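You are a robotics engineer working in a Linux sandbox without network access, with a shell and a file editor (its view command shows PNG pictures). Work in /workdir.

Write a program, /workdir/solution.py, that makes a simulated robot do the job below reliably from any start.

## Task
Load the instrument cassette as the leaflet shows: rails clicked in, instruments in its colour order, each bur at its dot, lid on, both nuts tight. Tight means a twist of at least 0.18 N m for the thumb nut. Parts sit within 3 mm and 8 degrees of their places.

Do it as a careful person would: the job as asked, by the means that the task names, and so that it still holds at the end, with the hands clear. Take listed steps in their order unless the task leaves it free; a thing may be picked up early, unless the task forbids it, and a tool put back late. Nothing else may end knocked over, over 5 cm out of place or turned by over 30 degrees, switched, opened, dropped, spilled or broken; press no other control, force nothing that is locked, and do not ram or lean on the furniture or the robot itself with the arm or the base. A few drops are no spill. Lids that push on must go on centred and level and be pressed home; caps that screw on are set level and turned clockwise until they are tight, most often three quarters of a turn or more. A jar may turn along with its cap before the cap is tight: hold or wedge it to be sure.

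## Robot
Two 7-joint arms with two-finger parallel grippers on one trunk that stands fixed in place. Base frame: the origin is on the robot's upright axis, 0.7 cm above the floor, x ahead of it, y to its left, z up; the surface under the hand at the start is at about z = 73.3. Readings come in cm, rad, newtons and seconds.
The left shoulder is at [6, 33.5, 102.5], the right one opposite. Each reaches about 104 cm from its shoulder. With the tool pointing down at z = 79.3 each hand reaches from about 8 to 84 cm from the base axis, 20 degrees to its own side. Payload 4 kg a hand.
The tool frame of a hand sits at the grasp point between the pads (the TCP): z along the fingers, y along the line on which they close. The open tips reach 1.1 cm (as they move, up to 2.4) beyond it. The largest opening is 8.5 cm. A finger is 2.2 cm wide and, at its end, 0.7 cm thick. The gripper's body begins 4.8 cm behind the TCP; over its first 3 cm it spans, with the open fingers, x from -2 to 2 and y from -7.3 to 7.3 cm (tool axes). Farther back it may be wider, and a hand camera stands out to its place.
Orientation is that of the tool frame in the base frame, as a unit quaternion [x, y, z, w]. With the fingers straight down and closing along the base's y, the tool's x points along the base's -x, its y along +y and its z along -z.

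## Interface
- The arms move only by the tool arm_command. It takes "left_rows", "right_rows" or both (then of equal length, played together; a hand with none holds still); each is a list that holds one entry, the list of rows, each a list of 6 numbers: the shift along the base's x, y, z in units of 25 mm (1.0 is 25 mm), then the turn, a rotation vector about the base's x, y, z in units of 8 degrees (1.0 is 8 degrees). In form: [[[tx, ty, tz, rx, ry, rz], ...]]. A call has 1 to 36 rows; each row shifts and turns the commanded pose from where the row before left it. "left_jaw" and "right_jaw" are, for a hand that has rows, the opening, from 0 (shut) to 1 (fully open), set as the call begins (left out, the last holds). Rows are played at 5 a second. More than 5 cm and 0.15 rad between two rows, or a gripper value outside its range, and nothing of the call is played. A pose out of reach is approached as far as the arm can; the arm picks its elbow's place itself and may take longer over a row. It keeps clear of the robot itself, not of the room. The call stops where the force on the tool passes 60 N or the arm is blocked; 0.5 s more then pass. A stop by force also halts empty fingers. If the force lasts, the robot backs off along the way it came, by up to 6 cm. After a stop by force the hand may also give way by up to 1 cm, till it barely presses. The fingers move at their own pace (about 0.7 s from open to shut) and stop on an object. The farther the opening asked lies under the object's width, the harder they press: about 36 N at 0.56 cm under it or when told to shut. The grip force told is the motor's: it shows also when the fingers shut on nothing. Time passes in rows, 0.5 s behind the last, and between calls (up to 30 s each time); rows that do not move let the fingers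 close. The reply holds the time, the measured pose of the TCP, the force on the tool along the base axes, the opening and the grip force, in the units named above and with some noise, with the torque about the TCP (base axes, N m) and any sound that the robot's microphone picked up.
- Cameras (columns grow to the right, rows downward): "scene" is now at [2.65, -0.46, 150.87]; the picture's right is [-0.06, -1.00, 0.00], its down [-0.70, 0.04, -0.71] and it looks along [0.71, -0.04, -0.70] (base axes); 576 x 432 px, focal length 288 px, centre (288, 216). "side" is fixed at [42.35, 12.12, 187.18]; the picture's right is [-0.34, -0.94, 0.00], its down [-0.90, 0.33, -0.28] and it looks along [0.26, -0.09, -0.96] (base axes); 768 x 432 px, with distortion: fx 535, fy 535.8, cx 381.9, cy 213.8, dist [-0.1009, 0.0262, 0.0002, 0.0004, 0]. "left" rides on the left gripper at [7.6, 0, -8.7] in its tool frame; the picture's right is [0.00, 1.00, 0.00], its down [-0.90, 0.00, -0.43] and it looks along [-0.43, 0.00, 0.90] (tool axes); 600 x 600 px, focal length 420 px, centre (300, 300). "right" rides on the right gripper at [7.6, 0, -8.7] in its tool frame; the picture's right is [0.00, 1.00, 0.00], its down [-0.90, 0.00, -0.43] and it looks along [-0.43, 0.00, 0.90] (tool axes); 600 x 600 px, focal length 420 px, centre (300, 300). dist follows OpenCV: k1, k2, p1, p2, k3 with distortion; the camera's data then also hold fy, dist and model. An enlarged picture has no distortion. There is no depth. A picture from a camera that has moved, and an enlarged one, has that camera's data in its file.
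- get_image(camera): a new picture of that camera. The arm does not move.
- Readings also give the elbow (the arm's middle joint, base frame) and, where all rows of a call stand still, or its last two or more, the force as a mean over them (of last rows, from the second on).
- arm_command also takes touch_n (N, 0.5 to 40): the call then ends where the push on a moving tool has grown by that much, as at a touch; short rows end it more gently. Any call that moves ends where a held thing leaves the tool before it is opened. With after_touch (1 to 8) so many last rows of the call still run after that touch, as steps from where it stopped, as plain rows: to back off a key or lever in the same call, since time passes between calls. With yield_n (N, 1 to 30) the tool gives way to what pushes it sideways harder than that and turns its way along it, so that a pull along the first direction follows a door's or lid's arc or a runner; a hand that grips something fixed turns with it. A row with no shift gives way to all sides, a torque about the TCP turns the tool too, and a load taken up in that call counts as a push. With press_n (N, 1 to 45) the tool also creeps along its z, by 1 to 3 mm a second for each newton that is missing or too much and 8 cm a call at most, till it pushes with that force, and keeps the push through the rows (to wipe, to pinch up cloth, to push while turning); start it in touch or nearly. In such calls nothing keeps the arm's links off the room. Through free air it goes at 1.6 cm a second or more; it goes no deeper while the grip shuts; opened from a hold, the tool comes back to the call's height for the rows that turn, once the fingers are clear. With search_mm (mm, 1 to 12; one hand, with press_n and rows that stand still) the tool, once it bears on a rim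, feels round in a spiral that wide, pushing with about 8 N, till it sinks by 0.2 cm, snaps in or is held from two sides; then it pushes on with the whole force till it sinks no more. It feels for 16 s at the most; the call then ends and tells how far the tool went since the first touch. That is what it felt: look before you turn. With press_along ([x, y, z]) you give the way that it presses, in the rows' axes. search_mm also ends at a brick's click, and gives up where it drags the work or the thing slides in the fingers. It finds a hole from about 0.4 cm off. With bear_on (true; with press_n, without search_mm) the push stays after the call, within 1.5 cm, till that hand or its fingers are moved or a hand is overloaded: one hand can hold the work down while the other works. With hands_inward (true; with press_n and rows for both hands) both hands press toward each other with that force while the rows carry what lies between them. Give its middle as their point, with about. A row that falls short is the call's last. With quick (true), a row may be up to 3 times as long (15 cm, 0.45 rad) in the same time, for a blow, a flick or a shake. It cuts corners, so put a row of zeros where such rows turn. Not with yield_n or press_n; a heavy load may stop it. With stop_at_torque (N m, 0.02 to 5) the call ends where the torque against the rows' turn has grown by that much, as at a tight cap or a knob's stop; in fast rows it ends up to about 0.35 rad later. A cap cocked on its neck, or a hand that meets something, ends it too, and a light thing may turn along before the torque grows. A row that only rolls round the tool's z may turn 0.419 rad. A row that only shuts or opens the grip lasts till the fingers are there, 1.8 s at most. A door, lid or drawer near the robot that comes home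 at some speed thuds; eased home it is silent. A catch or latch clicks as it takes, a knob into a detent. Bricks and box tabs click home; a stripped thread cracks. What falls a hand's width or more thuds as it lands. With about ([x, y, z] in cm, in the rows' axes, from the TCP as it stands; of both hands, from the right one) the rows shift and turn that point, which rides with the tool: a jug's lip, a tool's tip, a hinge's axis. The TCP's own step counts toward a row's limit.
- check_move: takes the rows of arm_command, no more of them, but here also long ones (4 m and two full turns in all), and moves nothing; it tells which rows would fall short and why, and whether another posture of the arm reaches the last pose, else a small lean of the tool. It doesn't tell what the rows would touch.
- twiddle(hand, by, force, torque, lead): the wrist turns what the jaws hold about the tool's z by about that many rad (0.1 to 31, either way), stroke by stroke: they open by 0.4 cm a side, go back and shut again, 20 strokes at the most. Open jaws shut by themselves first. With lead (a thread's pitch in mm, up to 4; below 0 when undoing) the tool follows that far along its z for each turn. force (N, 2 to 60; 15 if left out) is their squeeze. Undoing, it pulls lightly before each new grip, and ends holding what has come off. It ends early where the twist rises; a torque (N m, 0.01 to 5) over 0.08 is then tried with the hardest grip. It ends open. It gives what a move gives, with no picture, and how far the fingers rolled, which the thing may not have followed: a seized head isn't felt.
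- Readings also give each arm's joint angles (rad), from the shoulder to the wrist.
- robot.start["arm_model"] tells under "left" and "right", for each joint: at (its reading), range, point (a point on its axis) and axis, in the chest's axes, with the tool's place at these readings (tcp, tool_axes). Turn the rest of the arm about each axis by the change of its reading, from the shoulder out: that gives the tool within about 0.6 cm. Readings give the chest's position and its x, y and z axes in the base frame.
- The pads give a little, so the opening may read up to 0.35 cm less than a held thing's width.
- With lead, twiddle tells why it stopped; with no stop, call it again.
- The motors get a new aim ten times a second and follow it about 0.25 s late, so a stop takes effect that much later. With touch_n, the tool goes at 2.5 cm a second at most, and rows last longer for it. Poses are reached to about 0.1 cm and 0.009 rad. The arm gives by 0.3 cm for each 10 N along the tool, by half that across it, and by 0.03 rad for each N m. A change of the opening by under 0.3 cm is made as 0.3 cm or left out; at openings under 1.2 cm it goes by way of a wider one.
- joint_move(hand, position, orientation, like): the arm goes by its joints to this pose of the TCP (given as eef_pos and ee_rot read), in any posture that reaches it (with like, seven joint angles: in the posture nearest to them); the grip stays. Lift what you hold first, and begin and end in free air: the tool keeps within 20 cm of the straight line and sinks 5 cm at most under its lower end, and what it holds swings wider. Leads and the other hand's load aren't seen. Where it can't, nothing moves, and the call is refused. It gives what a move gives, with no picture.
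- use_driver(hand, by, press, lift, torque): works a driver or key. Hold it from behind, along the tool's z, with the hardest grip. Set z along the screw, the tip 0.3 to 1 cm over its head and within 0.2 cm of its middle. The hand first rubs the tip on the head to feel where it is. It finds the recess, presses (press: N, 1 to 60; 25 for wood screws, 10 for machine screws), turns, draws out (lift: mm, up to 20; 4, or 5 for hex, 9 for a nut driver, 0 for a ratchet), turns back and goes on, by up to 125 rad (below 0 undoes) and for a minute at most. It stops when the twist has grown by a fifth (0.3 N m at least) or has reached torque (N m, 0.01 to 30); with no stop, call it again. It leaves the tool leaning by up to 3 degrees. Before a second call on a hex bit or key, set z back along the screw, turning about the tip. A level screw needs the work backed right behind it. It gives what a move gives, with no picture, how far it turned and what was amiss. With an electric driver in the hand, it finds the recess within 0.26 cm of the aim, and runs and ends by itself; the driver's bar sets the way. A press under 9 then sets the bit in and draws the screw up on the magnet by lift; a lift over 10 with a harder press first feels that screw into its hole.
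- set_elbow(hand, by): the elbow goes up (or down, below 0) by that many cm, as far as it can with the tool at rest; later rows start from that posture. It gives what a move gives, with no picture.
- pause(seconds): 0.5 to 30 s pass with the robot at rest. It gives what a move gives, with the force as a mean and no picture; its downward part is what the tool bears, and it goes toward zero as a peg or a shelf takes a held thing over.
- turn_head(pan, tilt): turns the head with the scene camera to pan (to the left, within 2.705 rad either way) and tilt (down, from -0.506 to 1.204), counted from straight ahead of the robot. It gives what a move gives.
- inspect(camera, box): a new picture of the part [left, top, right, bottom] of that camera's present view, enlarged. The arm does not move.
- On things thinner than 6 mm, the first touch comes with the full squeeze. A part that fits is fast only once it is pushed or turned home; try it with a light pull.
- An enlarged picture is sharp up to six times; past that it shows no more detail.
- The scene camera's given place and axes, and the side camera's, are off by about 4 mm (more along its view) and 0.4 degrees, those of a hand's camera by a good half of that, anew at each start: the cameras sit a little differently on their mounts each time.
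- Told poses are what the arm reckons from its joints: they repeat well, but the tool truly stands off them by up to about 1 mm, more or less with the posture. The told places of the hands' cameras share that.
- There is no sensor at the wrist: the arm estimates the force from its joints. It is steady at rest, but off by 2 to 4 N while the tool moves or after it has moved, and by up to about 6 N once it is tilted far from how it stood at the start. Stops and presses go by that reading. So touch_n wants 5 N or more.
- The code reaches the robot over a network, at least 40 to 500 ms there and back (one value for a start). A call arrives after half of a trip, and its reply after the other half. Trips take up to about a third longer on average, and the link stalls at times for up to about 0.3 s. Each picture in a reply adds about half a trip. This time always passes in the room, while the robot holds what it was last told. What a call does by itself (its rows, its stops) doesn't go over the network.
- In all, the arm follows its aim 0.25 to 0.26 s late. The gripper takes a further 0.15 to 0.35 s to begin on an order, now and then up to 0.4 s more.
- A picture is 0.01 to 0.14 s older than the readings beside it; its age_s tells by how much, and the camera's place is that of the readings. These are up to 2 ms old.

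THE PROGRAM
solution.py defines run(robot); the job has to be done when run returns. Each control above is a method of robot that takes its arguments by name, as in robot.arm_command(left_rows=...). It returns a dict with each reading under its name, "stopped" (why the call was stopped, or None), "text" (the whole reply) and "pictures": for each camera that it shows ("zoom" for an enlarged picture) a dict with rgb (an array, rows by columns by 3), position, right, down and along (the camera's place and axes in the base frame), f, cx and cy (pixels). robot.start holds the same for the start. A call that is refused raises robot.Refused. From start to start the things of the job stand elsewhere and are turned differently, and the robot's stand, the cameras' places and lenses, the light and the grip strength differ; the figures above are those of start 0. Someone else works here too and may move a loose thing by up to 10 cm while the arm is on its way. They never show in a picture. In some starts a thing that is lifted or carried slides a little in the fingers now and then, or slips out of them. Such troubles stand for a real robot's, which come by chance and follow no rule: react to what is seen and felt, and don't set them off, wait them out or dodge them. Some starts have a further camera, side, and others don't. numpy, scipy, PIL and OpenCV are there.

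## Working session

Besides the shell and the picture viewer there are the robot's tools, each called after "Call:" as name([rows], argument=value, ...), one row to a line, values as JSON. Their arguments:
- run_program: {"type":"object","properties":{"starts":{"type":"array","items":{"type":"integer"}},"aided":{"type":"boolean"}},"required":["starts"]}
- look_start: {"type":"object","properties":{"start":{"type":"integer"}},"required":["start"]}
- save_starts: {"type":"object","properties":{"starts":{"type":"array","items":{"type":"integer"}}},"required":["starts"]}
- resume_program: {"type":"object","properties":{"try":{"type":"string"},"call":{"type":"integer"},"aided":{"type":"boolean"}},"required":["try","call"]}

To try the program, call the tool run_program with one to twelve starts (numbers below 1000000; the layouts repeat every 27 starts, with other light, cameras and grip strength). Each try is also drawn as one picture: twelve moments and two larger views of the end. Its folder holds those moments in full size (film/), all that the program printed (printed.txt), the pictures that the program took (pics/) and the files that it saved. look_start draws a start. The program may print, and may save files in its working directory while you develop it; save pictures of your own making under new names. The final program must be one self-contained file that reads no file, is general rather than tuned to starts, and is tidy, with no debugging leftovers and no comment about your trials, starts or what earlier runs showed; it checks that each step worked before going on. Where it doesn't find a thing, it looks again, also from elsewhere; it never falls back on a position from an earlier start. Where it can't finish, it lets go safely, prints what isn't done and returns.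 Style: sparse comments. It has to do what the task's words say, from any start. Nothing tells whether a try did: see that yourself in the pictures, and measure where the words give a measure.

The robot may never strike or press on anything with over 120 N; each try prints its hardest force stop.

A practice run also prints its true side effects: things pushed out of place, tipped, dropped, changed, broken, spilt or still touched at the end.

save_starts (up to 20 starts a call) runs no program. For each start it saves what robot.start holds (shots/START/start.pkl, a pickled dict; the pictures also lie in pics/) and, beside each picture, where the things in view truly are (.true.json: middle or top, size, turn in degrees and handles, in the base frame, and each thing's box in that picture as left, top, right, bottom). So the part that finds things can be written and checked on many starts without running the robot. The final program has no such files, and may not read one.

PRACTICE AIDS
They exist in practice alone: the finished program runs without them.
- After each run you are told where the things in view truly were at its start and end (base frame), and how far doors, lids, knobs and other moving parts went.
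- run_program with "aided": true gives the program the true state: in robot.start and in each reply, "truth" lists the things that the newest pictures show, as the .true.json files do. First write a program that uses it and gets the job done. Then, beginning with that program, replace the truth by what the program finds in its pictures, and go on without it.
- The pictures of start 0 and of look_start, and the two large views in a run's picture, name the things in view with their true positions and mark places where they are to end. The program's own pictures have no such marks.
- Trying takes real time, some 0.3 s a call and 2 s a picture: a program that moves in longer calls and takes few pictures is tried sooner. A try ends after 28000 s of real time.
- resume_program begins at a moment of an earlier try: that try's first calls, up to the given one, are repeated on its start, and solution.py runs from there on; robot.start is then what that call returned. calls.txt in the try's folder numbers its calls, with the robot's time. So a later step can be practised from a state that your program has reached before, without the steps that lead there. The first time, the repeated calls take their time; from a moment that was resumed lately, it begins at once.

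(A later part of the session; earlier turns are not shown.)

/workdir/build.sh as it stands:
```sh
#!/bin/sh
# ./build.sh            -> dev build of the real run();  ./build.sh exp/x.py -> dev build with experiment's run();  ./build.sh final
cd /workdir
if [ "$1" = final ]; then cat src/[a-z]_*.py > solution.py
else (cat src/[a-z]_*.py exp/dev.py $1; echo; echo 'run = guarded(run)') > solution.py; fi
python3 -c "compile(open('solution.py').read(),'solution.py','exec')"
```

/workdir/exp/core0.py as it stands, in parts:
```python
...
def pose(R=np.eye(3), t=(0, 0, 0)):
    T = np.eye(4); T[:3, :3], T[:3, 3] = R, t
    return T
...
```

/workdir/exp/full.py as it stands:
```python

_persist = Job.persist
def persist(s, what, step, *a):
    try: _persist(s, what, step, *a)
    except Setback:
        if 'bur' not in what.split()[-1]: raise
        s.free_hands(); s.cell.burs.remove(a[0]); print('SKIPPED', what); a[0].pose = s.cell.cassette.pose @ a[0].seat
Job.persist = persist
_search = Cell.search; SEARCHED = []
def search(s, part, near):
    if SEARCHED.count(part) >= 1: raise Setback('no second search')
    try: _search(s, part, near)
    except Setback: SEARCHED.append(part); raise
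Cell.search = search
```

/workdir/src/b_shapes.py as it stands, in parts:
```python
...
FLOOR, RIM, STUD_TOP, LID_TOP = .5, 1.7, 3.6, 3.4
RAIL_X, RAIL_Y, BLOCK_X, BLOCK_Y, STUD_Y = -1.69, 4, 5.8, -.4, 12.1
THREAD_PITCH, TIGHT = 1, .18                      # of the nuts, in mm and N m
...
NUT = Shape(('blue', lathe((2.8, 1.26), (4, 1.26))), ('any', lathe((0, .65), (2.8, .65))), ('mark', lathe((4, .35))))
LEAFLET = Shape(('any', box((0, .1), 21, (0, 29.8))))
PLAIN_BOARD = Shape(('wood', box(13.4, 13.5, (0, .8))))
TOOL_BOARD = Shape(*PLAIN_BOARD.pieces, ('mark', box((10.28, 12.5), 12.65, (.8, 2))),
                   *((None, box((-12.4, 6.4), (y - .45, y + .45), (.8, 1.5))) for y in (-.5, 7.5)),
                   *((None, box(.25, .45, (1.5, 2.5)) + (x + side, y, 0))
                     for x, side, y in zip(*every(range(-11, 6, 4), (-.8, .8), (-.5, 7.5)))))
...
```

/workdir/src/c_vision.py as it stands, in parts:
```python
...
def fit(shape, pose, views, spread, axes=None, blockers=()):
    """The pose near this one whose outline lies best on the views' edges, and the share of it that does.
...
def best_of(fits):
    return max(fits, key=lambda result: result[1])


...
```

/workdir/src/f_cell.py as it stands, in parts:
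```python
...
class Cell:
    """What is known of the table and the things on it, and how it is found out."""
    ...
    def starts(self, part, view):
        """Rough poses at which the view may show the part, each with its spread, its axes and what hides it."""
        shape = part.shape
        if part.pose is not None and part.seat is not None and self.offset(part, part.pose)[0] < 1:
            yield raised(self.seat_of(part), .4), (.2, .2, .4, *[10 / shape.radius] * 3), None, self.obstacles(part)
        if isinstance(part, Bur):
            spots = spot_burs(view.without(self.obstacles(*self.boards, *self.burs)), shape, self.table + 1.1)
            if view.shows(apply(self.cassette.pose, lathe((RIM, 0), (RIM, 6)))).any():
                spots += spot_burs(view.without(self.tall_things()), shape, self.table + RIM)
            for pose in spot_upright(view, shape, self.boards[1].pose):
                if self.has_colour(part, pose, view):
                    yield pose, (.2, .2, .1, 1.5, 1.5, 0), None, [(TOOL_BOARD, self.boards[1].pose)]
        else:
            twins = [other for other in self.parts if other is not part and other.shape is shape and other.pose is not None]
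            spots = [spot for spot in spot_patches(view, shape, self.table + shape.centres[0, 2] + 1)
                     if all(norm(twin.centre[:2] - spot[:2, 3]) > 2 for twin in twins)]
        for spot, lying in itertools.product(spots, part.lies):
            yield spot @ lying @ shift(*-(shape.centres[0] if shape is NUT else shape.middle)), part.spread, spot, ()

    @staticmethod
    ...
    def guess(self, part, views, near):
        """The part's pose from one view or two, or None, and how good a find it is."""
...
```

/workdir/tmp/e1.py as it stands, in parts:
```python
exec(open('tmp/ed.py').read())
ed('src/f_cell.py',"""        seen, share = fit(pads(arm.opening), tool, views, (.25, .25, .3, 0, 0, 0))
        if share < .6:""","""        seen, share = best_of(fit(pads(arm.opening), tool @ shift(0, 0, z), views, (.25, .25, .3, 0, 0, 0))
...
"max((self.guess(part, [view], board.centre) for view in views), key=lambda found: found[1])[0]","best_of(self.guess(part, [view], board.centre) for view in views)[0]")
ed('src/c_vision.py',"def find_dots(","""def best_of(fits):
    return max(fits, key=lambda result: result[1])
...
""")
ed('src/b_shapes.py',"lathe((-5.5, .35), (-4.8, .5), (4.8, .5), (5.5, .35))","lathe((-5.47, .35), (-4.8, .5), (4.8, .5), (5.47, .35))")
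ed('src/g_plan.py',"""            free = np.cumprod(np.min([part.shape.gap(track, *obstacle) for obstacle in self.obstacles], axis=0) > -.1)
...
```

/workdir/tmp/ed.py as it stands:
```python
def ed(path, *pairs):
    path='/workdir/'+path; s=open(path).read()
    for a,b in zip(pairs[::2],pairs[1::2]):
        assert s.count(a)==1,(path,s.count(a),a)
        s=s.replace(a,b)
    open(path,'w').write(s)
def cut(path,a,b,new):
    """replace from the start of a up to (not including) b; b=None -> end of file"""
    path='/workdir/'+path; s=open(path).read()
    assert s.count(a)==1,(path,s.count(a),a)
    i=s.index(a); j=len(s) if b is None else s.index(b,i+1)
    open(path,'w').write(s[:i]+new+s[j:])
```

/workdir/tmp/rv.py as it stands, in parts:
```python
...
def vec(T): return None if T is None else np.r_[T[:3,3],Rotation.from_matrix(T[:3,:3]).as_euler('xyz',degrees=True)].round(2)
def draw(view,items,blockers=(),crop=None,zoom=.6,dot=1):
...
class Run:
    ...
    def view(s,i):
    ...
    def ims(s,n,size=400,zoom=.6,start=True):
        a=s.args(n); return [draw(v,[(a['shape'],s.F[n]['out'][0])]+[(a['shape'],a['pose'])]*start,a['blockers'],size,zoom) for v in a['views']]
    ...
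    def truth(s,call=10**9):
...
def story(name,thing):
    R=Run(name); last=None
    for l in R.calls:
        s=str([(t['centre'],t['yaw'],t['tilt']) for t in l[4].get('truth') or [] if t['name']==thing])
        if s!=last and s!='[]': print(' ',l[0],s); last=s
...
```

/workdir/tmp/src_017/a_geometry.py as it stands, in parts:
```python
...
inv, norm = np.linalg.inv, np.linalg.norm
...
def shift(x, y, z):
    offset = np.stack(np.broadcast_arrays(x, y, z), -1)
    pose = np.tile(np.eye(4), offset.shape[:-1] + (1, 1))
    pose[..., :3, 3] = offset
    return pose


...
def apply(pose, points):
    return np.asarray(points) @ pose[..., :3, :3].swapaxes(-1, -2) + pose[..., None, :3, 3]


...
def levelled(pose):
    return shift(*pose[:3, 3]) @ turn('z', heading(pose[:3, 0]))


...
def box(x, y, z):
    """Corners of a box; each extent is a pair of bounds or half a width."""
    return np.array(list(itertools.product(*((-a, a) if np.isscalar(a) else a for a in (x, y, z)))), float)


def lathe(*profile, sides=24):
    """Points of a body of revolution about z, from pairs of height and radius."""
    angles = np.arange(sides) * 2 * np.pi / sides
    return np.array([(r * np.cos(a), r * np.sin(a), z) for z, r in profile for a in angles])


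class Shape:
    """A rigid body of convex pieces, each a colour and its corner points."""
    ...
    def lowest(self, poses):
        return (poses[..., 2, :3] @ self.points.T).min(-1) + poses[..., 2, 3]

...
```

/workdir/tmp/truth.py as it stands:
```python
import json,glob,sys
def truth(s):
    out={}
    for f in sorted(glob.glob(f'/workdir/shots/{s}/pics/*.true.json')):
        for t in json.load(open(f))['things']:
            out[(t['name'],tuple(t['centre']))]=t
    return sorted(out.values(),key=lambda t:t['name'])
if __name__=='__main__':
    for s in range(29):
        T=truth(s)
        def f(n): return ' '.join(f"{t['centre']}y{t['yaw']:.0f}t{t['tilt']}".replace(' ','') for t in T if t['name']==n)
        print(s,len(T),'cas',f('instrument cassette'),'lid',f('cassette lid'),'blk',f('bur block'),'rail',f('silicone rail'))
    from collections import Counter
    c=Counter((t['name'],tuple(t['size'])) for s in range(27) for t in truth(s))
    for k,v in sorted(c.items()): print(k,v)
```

View /workdir/tmp/m.png

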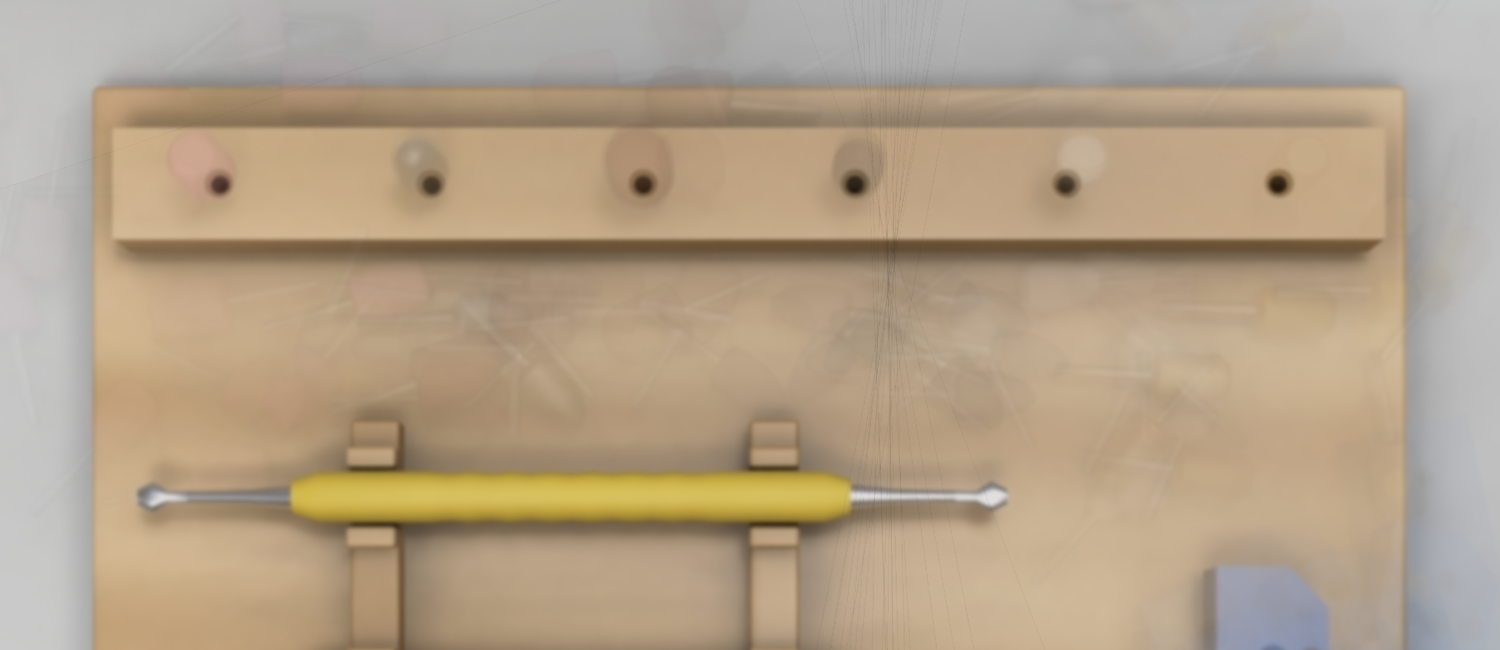

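```bash
cd /workdir && cat > tmp/e2.py <<'E'
exec(open('tmp/ed.py').read())
ed('src/b_shapes.py',"box(13.4, 13.5, (0, .8))","box(13.47, 13.33, (0, .8))","box((10.28, 12.5), 12.65, (.8, 2))","box(1.1, 12.6, (.8, 2)) + (RACK_X, 0, 0)",
"box((-12.4, 6.4), (y - .45, y + .45), (.8, 1.5))","box((-12.5, 6.5), (y - .5, y + .5), (.8, 1.5))","box(.25, .45, (1.5, 2.5))","box(.2, .5, (1.5, 2.4))",
"RAIL_X, RAIL_Y, BLOCK_X, BLOCK_Y, STUD_Y = -1.69, 4, 5.8, -.4, 12.1","RAIL_X, RAIL_Y, BLOCK_X, BLOCK_Y, STUD_Y, RACK_X = -1.69, 4, 5.8, -.4, 12.1, 11.2")
ed('src/c_vision.py',"11.38 +","RACK_X +")
E
python3 tmp/e2.py; cat > tmp/i7.py <<'E'
exec(open('tmp/rv.py').read())
H=Shape(('mark', box((10.1, 12.3), 12.6, (.8, 2))),*(('mark',lathe((2,.2))+(11.2,y,0)) for y in np.arange(-10.5,11,4.2)))
for d in sorted(glob.glob('runs/01[67]_*')):
    R=Run(d[5:])
    n=[n for n,f in enumerate(R.F) if f.get('spread')==(.15,.15,.02,0,0,.4)][0]; f=R.F[n]
    views=[R.view(v) for v in f['views']]
    P,s=fit(H,f['out'][0],views,(.15,.25,.02,0,0,.4),f['out'][0]@shift(11,0,2))
    g=[g for g in R.F[:n] if g.get('spread')==(.5,.5,.05,0,0,1)][-1]; v=R.view(g['views'][0])
    B,s0=best_of(fit(TOOL_BOARD,g['pose'],[v],(off,off,.05,0,0,2*off)) for off in (.5,1,1,4,4))
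    Q,s=fit(TOOL_BOARD,B,views,(.15,.15,.02,0,0,.4))
    print(d[5:],vec(inv(P@shift(11,0,0))@Q@shift(11,0,0))[[0,1,5]],round(s0,2),round(s,2),end='; ')
E
python3 tmp/i7.py; grep -n 'right nut' runs/017_start42/out.txt | head -20 | cut -c1-100; cat > tmp/i4.py <<'E'
exec(open('tmp/rv.py').read())
story('017_start42','thumb nut')
E
python3 tmp/i4.py | tail -14 | cut -c1-150
```

```text
016_start0 [-0.03  0.02 -0.05] 0.97 0.97; 016_start10 [-0.01  0.03 -0.15] 0.97 0.95; 016_start11 [-0.04  0.03 -0.1 ] 0.98 0.98; 016_start13 [-0.05 -0.01 -0.01] 1.0 0.95; 016_start17 [-0.02  0.03 -0.05] 0.95 0.95; 016_start2 [-0.06  0.03 -0.06] 0.95 0.96; 016_start4 [-0.04  0.02 -0.06] 0.98 0.94; 016_start5 [-0.03  0.01  0.01] 0.98 0.96; 016_start7 [-0.02  0.01 -0.1 ] 0.91 0.96; 016_start8 [-0.04  0.03 -0.1 ] 0.94 0.94; 017_start13 [-0.03  0.02 -0.11] 1.0 0.97; 017_start35 [-0.03  0.01 -0.06] 0.94 0.94; 017_start39 [-0.01  0.02 -0.03] 0.96 0.95; 017_start41 [-0.01  0.03  0.02] 0.96 0.94; 017_start42 [-0.04  0.01 -0.06] 0.98 0.95; 017_start45 [ 0.02  0.01 -0.02] 0.96 0.99; 017_start48 [-0.03  0.02 -0.02] 0.98 0.97; 017_start49 [-0.03  0.02 -0.  ] 0.95 0.93; 017_start50 [-0.04  0.02 -0.01] 0.99 0.94; 017_start51 [-0.01  0.03 -0.11] 0.98 0.95; 017_start52 [-0.03 -0.01  0.01] 0.98 0.99; 017_start53 [-0.04  0.01 -0.01] 0.99 0.96; 1773: > load right nut
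1774:  > examine right nut
1776:   > offset right nut
1783:   > offset right nut
1794:  > offset right nut
1798:  > take right nut
1812: > load right nut
1813:  > examine right nut
1815:   > offset right nut
1821:   > offset right nut
1828:  > search right nut
1856:   !! Setback the right nut is not in sight
1857:  !! Setback the right nut is not in sight
1862: > load right nut
1883: > load right nut
1895:  > examine right nut
1897:   > offset right nut
1899:   > offset right nut
1907: > load right nut
1924: > load right nut
```

```bash
cd /workdir && cat >> tmp/rv.py <<'E'
def stub(R,call):
    """a Cell as after the survey"""
    class Rb: start=R.L[call-1][4]
    c=Cell(Rb); c.surveyed=True
    c.cassette.pose=levelled([f for f in R.F if f.get('grid')==FLOOR and f['out'] is not None and f['call']<=call][-1]['out']); c.table=c.cassette.pose[2,3]
    W=[f for f in R.F if 'shape' in f and f['shape'][0][0]=='wood' and f['call']<=call]
    c.boards[0].pose=[f for f in W if len(f['shape'])==1][0]['out'][0]; c.boards[1].pose=[f for f in W if len(f['shape'])>1][-1]['out'][0]
    return c
E
cat > tmp/i4.py <<'E'
exec(open('tmp/rv.py').read())
R=Run('017_start42'); seen=[]; ims=[]
for n,f in enumerate(R.F):
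    if 'shape' in f and len(f['shape'])==3 and f['shape'][0][0]=='blue' and f['call']>100 and f['spread'][2]==1:
        ids=[v['id'] for v in f['views']]
        if ids in seen: continue
        seen.append(ids); c=stub(R,f['call']); p=c.nuts[1]; views=[R.view(v) for v in f['views']]; t=time.time()
        P,m=c.guess(p,views,f['pose'][:3,3]); T=R.truth(f['call'])['thumb nut']
        print(f['call'],ids,None if P is None else (apply(P,[NUT.middle]),round(np.degrees(np.arccos(P[2,2])))),round(m,2),[(x['centre'],x['tilt']) for x in T],round(time.time()-t,1))
        if len(ims)<12: ims.append(draw(views[0],[(NUT,f['pose'] if P is None else P)],(),300,.9))
cv2.imwrite('tmp/m.png',np.vstack([np.hstack((ims+[ims[0]*0]*12)[i:i+4]) for i in (0,4,8)]))
E
python3 tmp/i4.py | head -24| cut -c1-170
```

```text
Traceback (most recent call last):
  File "/workdir/tmp/i4.py", line 8, in <module>
    P,m=c.guess(p,views,f['pose'][:3,3]); T=R.truth(f['call'])['thumb nut']
                                            ~~~~~~~~~~~~~~~~~~^^^^^^^^^^^^^
KeyError: 'thumb nut'
```

View /workdir/tmp/m.png

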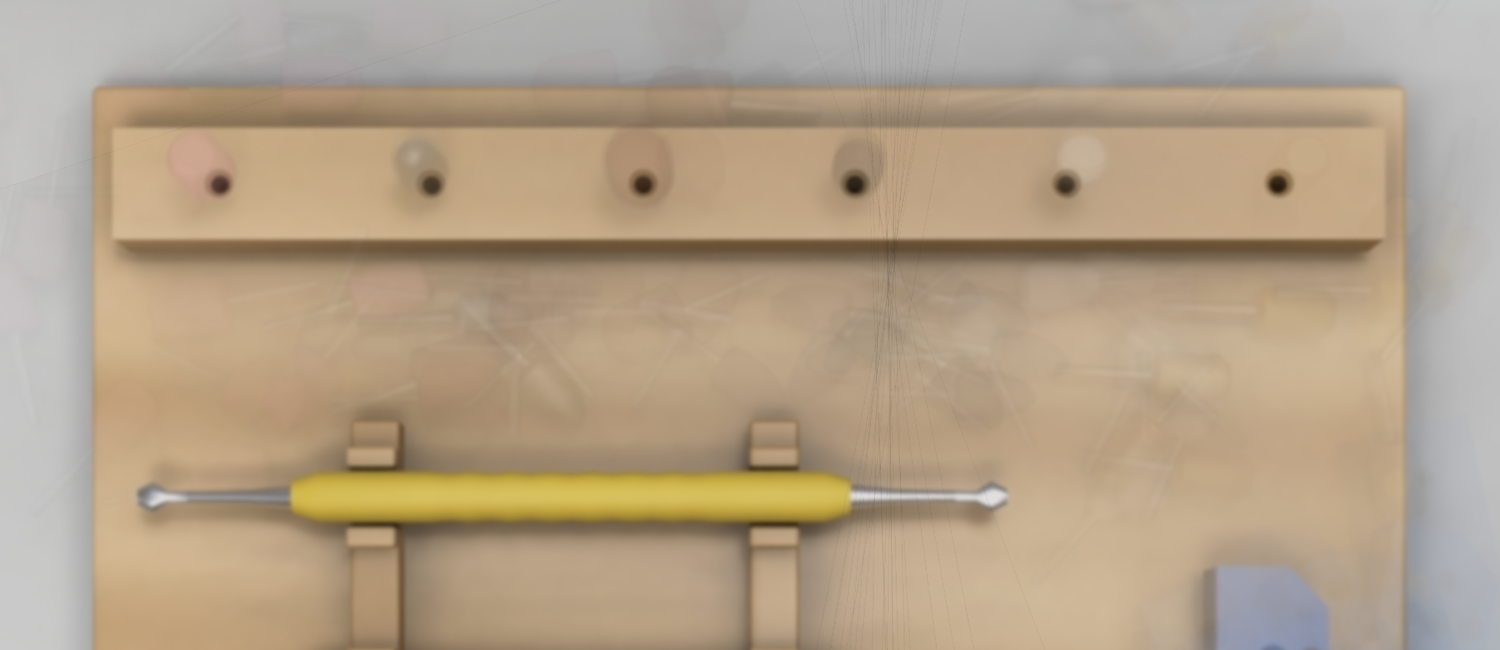

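```bash
cd /workdir && cat > tmp/e2.py <<'E'
exec(open('tmp/ed.py').read())
ed('src/f_cell.py',"""            yield spot @ lying @ shift(*-(shape.centres[0] if shape is NUT else shape.middle)), part.spread, spot, ()
""","""            lying, ray = lying @ shift(*-(shape.centres[0] if shape is NUT else shape.middle)), spot[:3, 3] - view.eye
            spot = shift(*ray / ray[2] * min(0, self.table + .8 - shape.lowest(spot @ lying))) @ spot
            yield spot @ lying, part.spread, spot, ()
""")
E
python3 tmp/e2.py; sed -i "s/R.truth(f\['call'\])\['thumb nut'\]/[x for k,v in R.truth(f['call']).items() if 'nut' in k for x in v]/" tmp/i4.py; python3 tmp/i4.py | head -24| cut -c1-170
```

```text
575 [256] (array([[63.79, 23.5 , 76.09]]), 1) 0.78 [] 1.4
577 [256, 257] (array([[63.76, 23.51, 76.53]]), 1) 0.75 [] 7.6
642 [272] (array([[58.79, 24.28, 76.09]]), 1) 0.79 [] 0.9
644 [272, 273] (array([[58.8 , 24.31, 76.5 ]]), 0) 0.77 [] 3.8
657 [275] (array([[41.33, 33.8 , 74.76]]), 79) 0.88 [] 0.8
658 [276] (array([[41.34, 33.81, 74.82]]), 79) 0.9 [] 0.4
660 [277] (array([[41.26, 33.76, 74.49]]), 78) 0.9 [] 0.5
662 [278] (array([[41.31, 33.77, 74.94]]), 78) 0.89 [] 0.4
700 [297] (array([[66.09, 16.5 , 79.33]]), 3) 0.77 [] 0.9
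704 [299] (array([[66.03, 16.29, 78.63]]), 3) 0.79 [] 0.8
711 [303] (array([[65.99, 16.94, 79.52]]), 4) 0.88 [] 0.6
715 [305] (array([[66.13, 16.62, 79.17]]), 3) 0.83 [] 0.8
722 [309] (array([[65.75, 16.65, 80.77]]), 1) 0.92 [] 0.6
724 [310] None 0 [] 0.0
725 [311] None 0 [] 0.0
729 [313] (array([[65.74, 16.58, 80.74]]), 2) 0.92 [] 0.6
731 [314] None 0 [] 0.9
732 [315] (array([[41.35, 33.75, 75.1 ]]), 78) 0.8 [] 0.4
736 [317] None 0 [] 0.0
737 [318] None 0 [] 0.0
739 [319] None 0 [] 0.0
740 [320] None 0 [] 0.0
744 [322] (array([[43.76, 33.72, 80.71]]), 75) 0.91 [] 0.6
746 [323] None 0 [] 1.0
```

View /workdir/tmp/m.png

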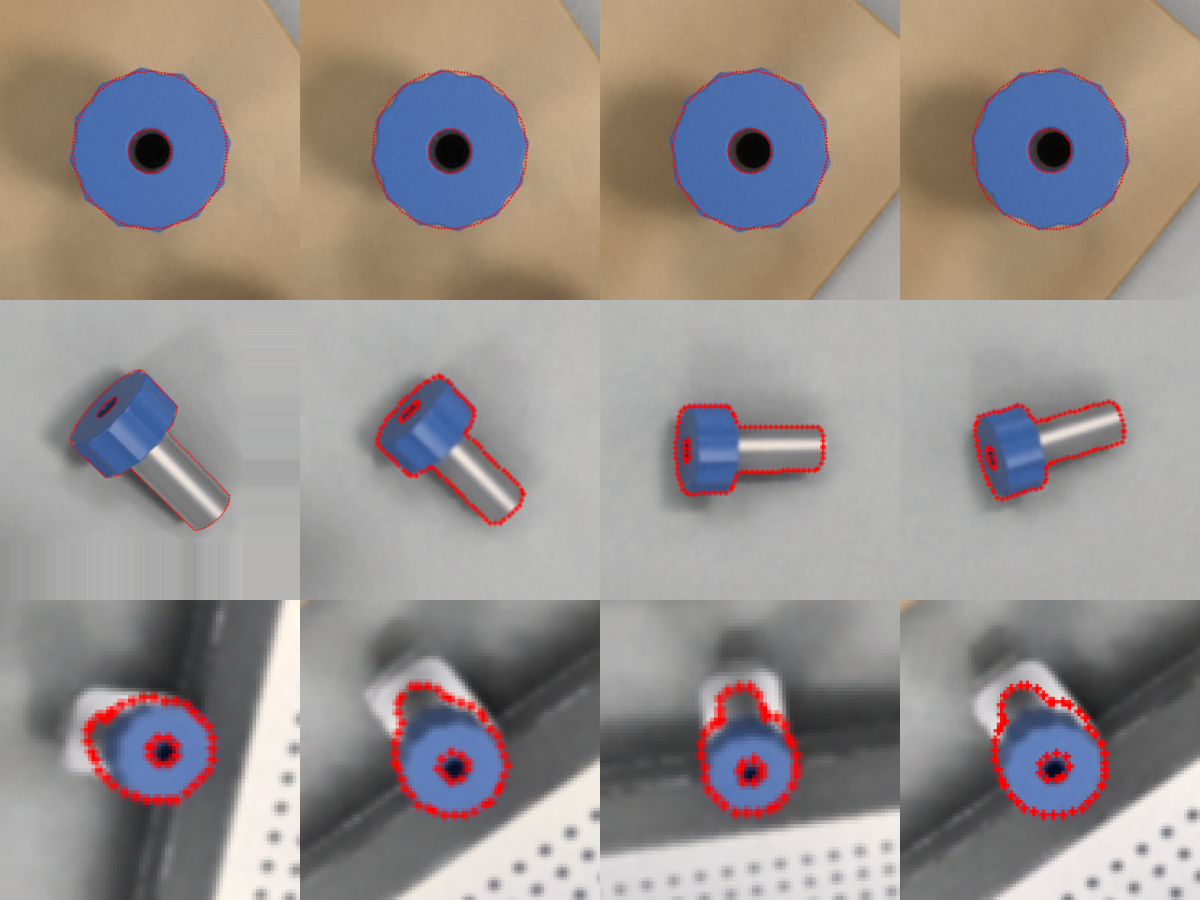

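```bash
cd /workdir && ./build.sh final && head -c 2500 tmp/fake.py; echo; echo ----; head -c 1500 tmp/f2.py; python3 -m pyflakes solution.py 2>&1 | head
```

```text
# smoke test of planning with truth poses
import os,sys,pickle,time;os.chdir('/workdir/tmp');sys.path.insert(0,'.')
from truth import truth
exec(open('../solution.py').read())
def make(s):
    class R: start=pickle.load(open(f'../shots/{s}/start.pkl','rb'))
    c=Cell(R);T={}
    for t in truth(s): T.setdefault(t['name'],[]).append(t)
    def P(t,dy=90): return shift(*t['centre'][:2],t['foot_top_z'][0])@turn('z',t['yaw']+dy)
    c.cassette.pose=P(T['instrument cassette'][0]);z=c.table=c.cassette.pose[2,3]
    c.lid.pose=P(T['cassette lid'][0]);c.lid.pose[2,3]=z+.8;c.boards[0].pose=c.lid.pose@shift(-5.3,0,-.8)
    c.boards[1].pose=P(T['blunt probe'][0])@shift(3,-3.5,0);c.boards[1].pose[2,3]=z
    c.leaflet.pose=shift(*c.cassette.pose[:3,3]+(23,3,0))@turn('y',30)
    for p,x in zip(c.instruments,(0,-4,8,-8,4)): p.pose=c.boards[1].pose@shift(x-3,3.5,2)@turn('z',90)
    for p,x in zip(c.nuts,(-11.2,-16.2)): p.pose=c.lid.pose@shift(x,-9.9,0)
    for p,t in zip(c.rails,T['silicone rail']): p.pose=shift(*t['centre'])@turn('z',t['yaw']+90)@turn('x',90*(t['tilt']>40))@shift(0,0,-.9)
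    t=T['bur block'][0];c.block.pose=shift(*t['centre'])@turn('z',t['yaw']+180)@shift(0,0,-.75)
    for p,n in zip(c.burs,('tapered','diamond','ceramic','coarse sanding','fine sanding','polishing')):
        t=T[n+' bur'][0];p.pose=shift(*t['centre'])@turn('z',np.random.uniform(0,360))@turn('y',t['tilt'])@shift(0,0,-1.75)
    for p in c.instruments: p.seat=shift(-1.69+NOTCH_PITCH*(2-['orange','purple','green','yellow','red'].index(p.colour)),0,FLOOR+1.15)@turn('z',90)
    for p,x in zip(c.burs,BLOCK_HOLES): p.seat=c.block.seat@shift(x,0,.3)
    return c
if __name__=='__main__':
  for s in range(27):
    c=make(s);out=[];t0=time.time()
    for p in c.parts:
        pl=Planner(c,p);d=pl.direct(p.pose)
        if d: out.append(f'{d.arm.name[0]}{d.cost:.1f}')
        else:
            d=pl.staged(p.pose);out.append(f'S{d.cost:.0f}' if d else 'XX')
        p.pose=c.cassette.pose@p.seat
    print(s,*[f'{o:5}' for o in out],round(time.time()-t0))

----
__name__='x'
exec(open('/workdir/tmp/fake.py').read())
np.random.seed(1)
for s in range(27):
    c=make(s);out=[];t0=time.time()
    for p in c.parts:
        o=''
        if p in c.burs: p.pose=raised(p.pose,max(0,-p.shape.gap(p.pose[None],PLAIN_BOARD,c.boards[1].pose)[0]))
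        for _ in range(6 if p in c.rails+c.burs else 0):
            pl=Planner(c,p);d=pl.best()
            if d is None:
                try: a,u,v=pl.stroke(); p.pose=shift(*(v-u)[:3,3]/2)@p.pose; o+='r'
                except Setback: o+='X'; break
            elif d.final: o+='.';break
            else: p.pose=raised(d.goal,-.05); o+='s' if d.grasp['width']<.4 else 'e' if d.grasp['width']>3 else 'p'
        if o: out.append(o)
        p.pose=c.cassette.pose@p.seat
    print(s,*[f'{o:6}' for o in out],round(time.time()-t0))
python3.13: No module named pyflakes
```

```bash
cd /workdir && timeout 550 python3 tmp/f2.py 2>&1 | tail -28; ./build.sh exp/full.py
```

```text
0 .      .      .      p.     p.     .      .      s.     5
1 .      .      rrs.   .      s.     .      .      .      9
2 .      .      rp.    s.     .      p.     .      s.     9
3 .      p.     p.     .      .      s.     .      .      4
4 .      .      p.     p.     .      p.     .      .      5
5 .      .      s.     .      p.     .      .      r.     5
6 .      .      .      p.     s.     p.     p.     .      8
7 .      .      .      p.     .      s.     s.     .      5
8 .      .      e.     p.     .      rrrrrr rp.    .      13
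9 .      .      p.     p.     .      .      .      .      5
10 .      .      .      s.     .      .      p.     .      3
11 p.     .      .      .      p.     .      .      s.     4
12 .      .      s.     p.     .      .      p.     .      5
13 .      .      .      e.     p.     r.     e.     .      7
14 p.     .      .      p.     s.     p.     .      .      6
15 .      .      s.     p.     .      .      .      re.    6
16 p.     p.     p.     .      s.     .      .      .      4
17 .      .      s.     .      p.     s.     rp.    s.     11
18 p.     .      .      p.     .      p.     p.     .      5
19 .      .      rrs.   p.     r.     p.     .      p.     12
20 p.     p.     .      e.     s.     rs.    s.     .      8
21 .      .      .      s.     .      .      .      p.     4
22 p.     p.     .      s.     s.     s.     s.     .      9
23 .      p.     .      .      .      s.     p.     p.     5
24 .      .      .      p.     rs.    s.     s.     p.     9
25 p.     .      .      p.     .      rs.    e.     .      7
26 p.     .      s.     s.     .      .      .      .      4
```

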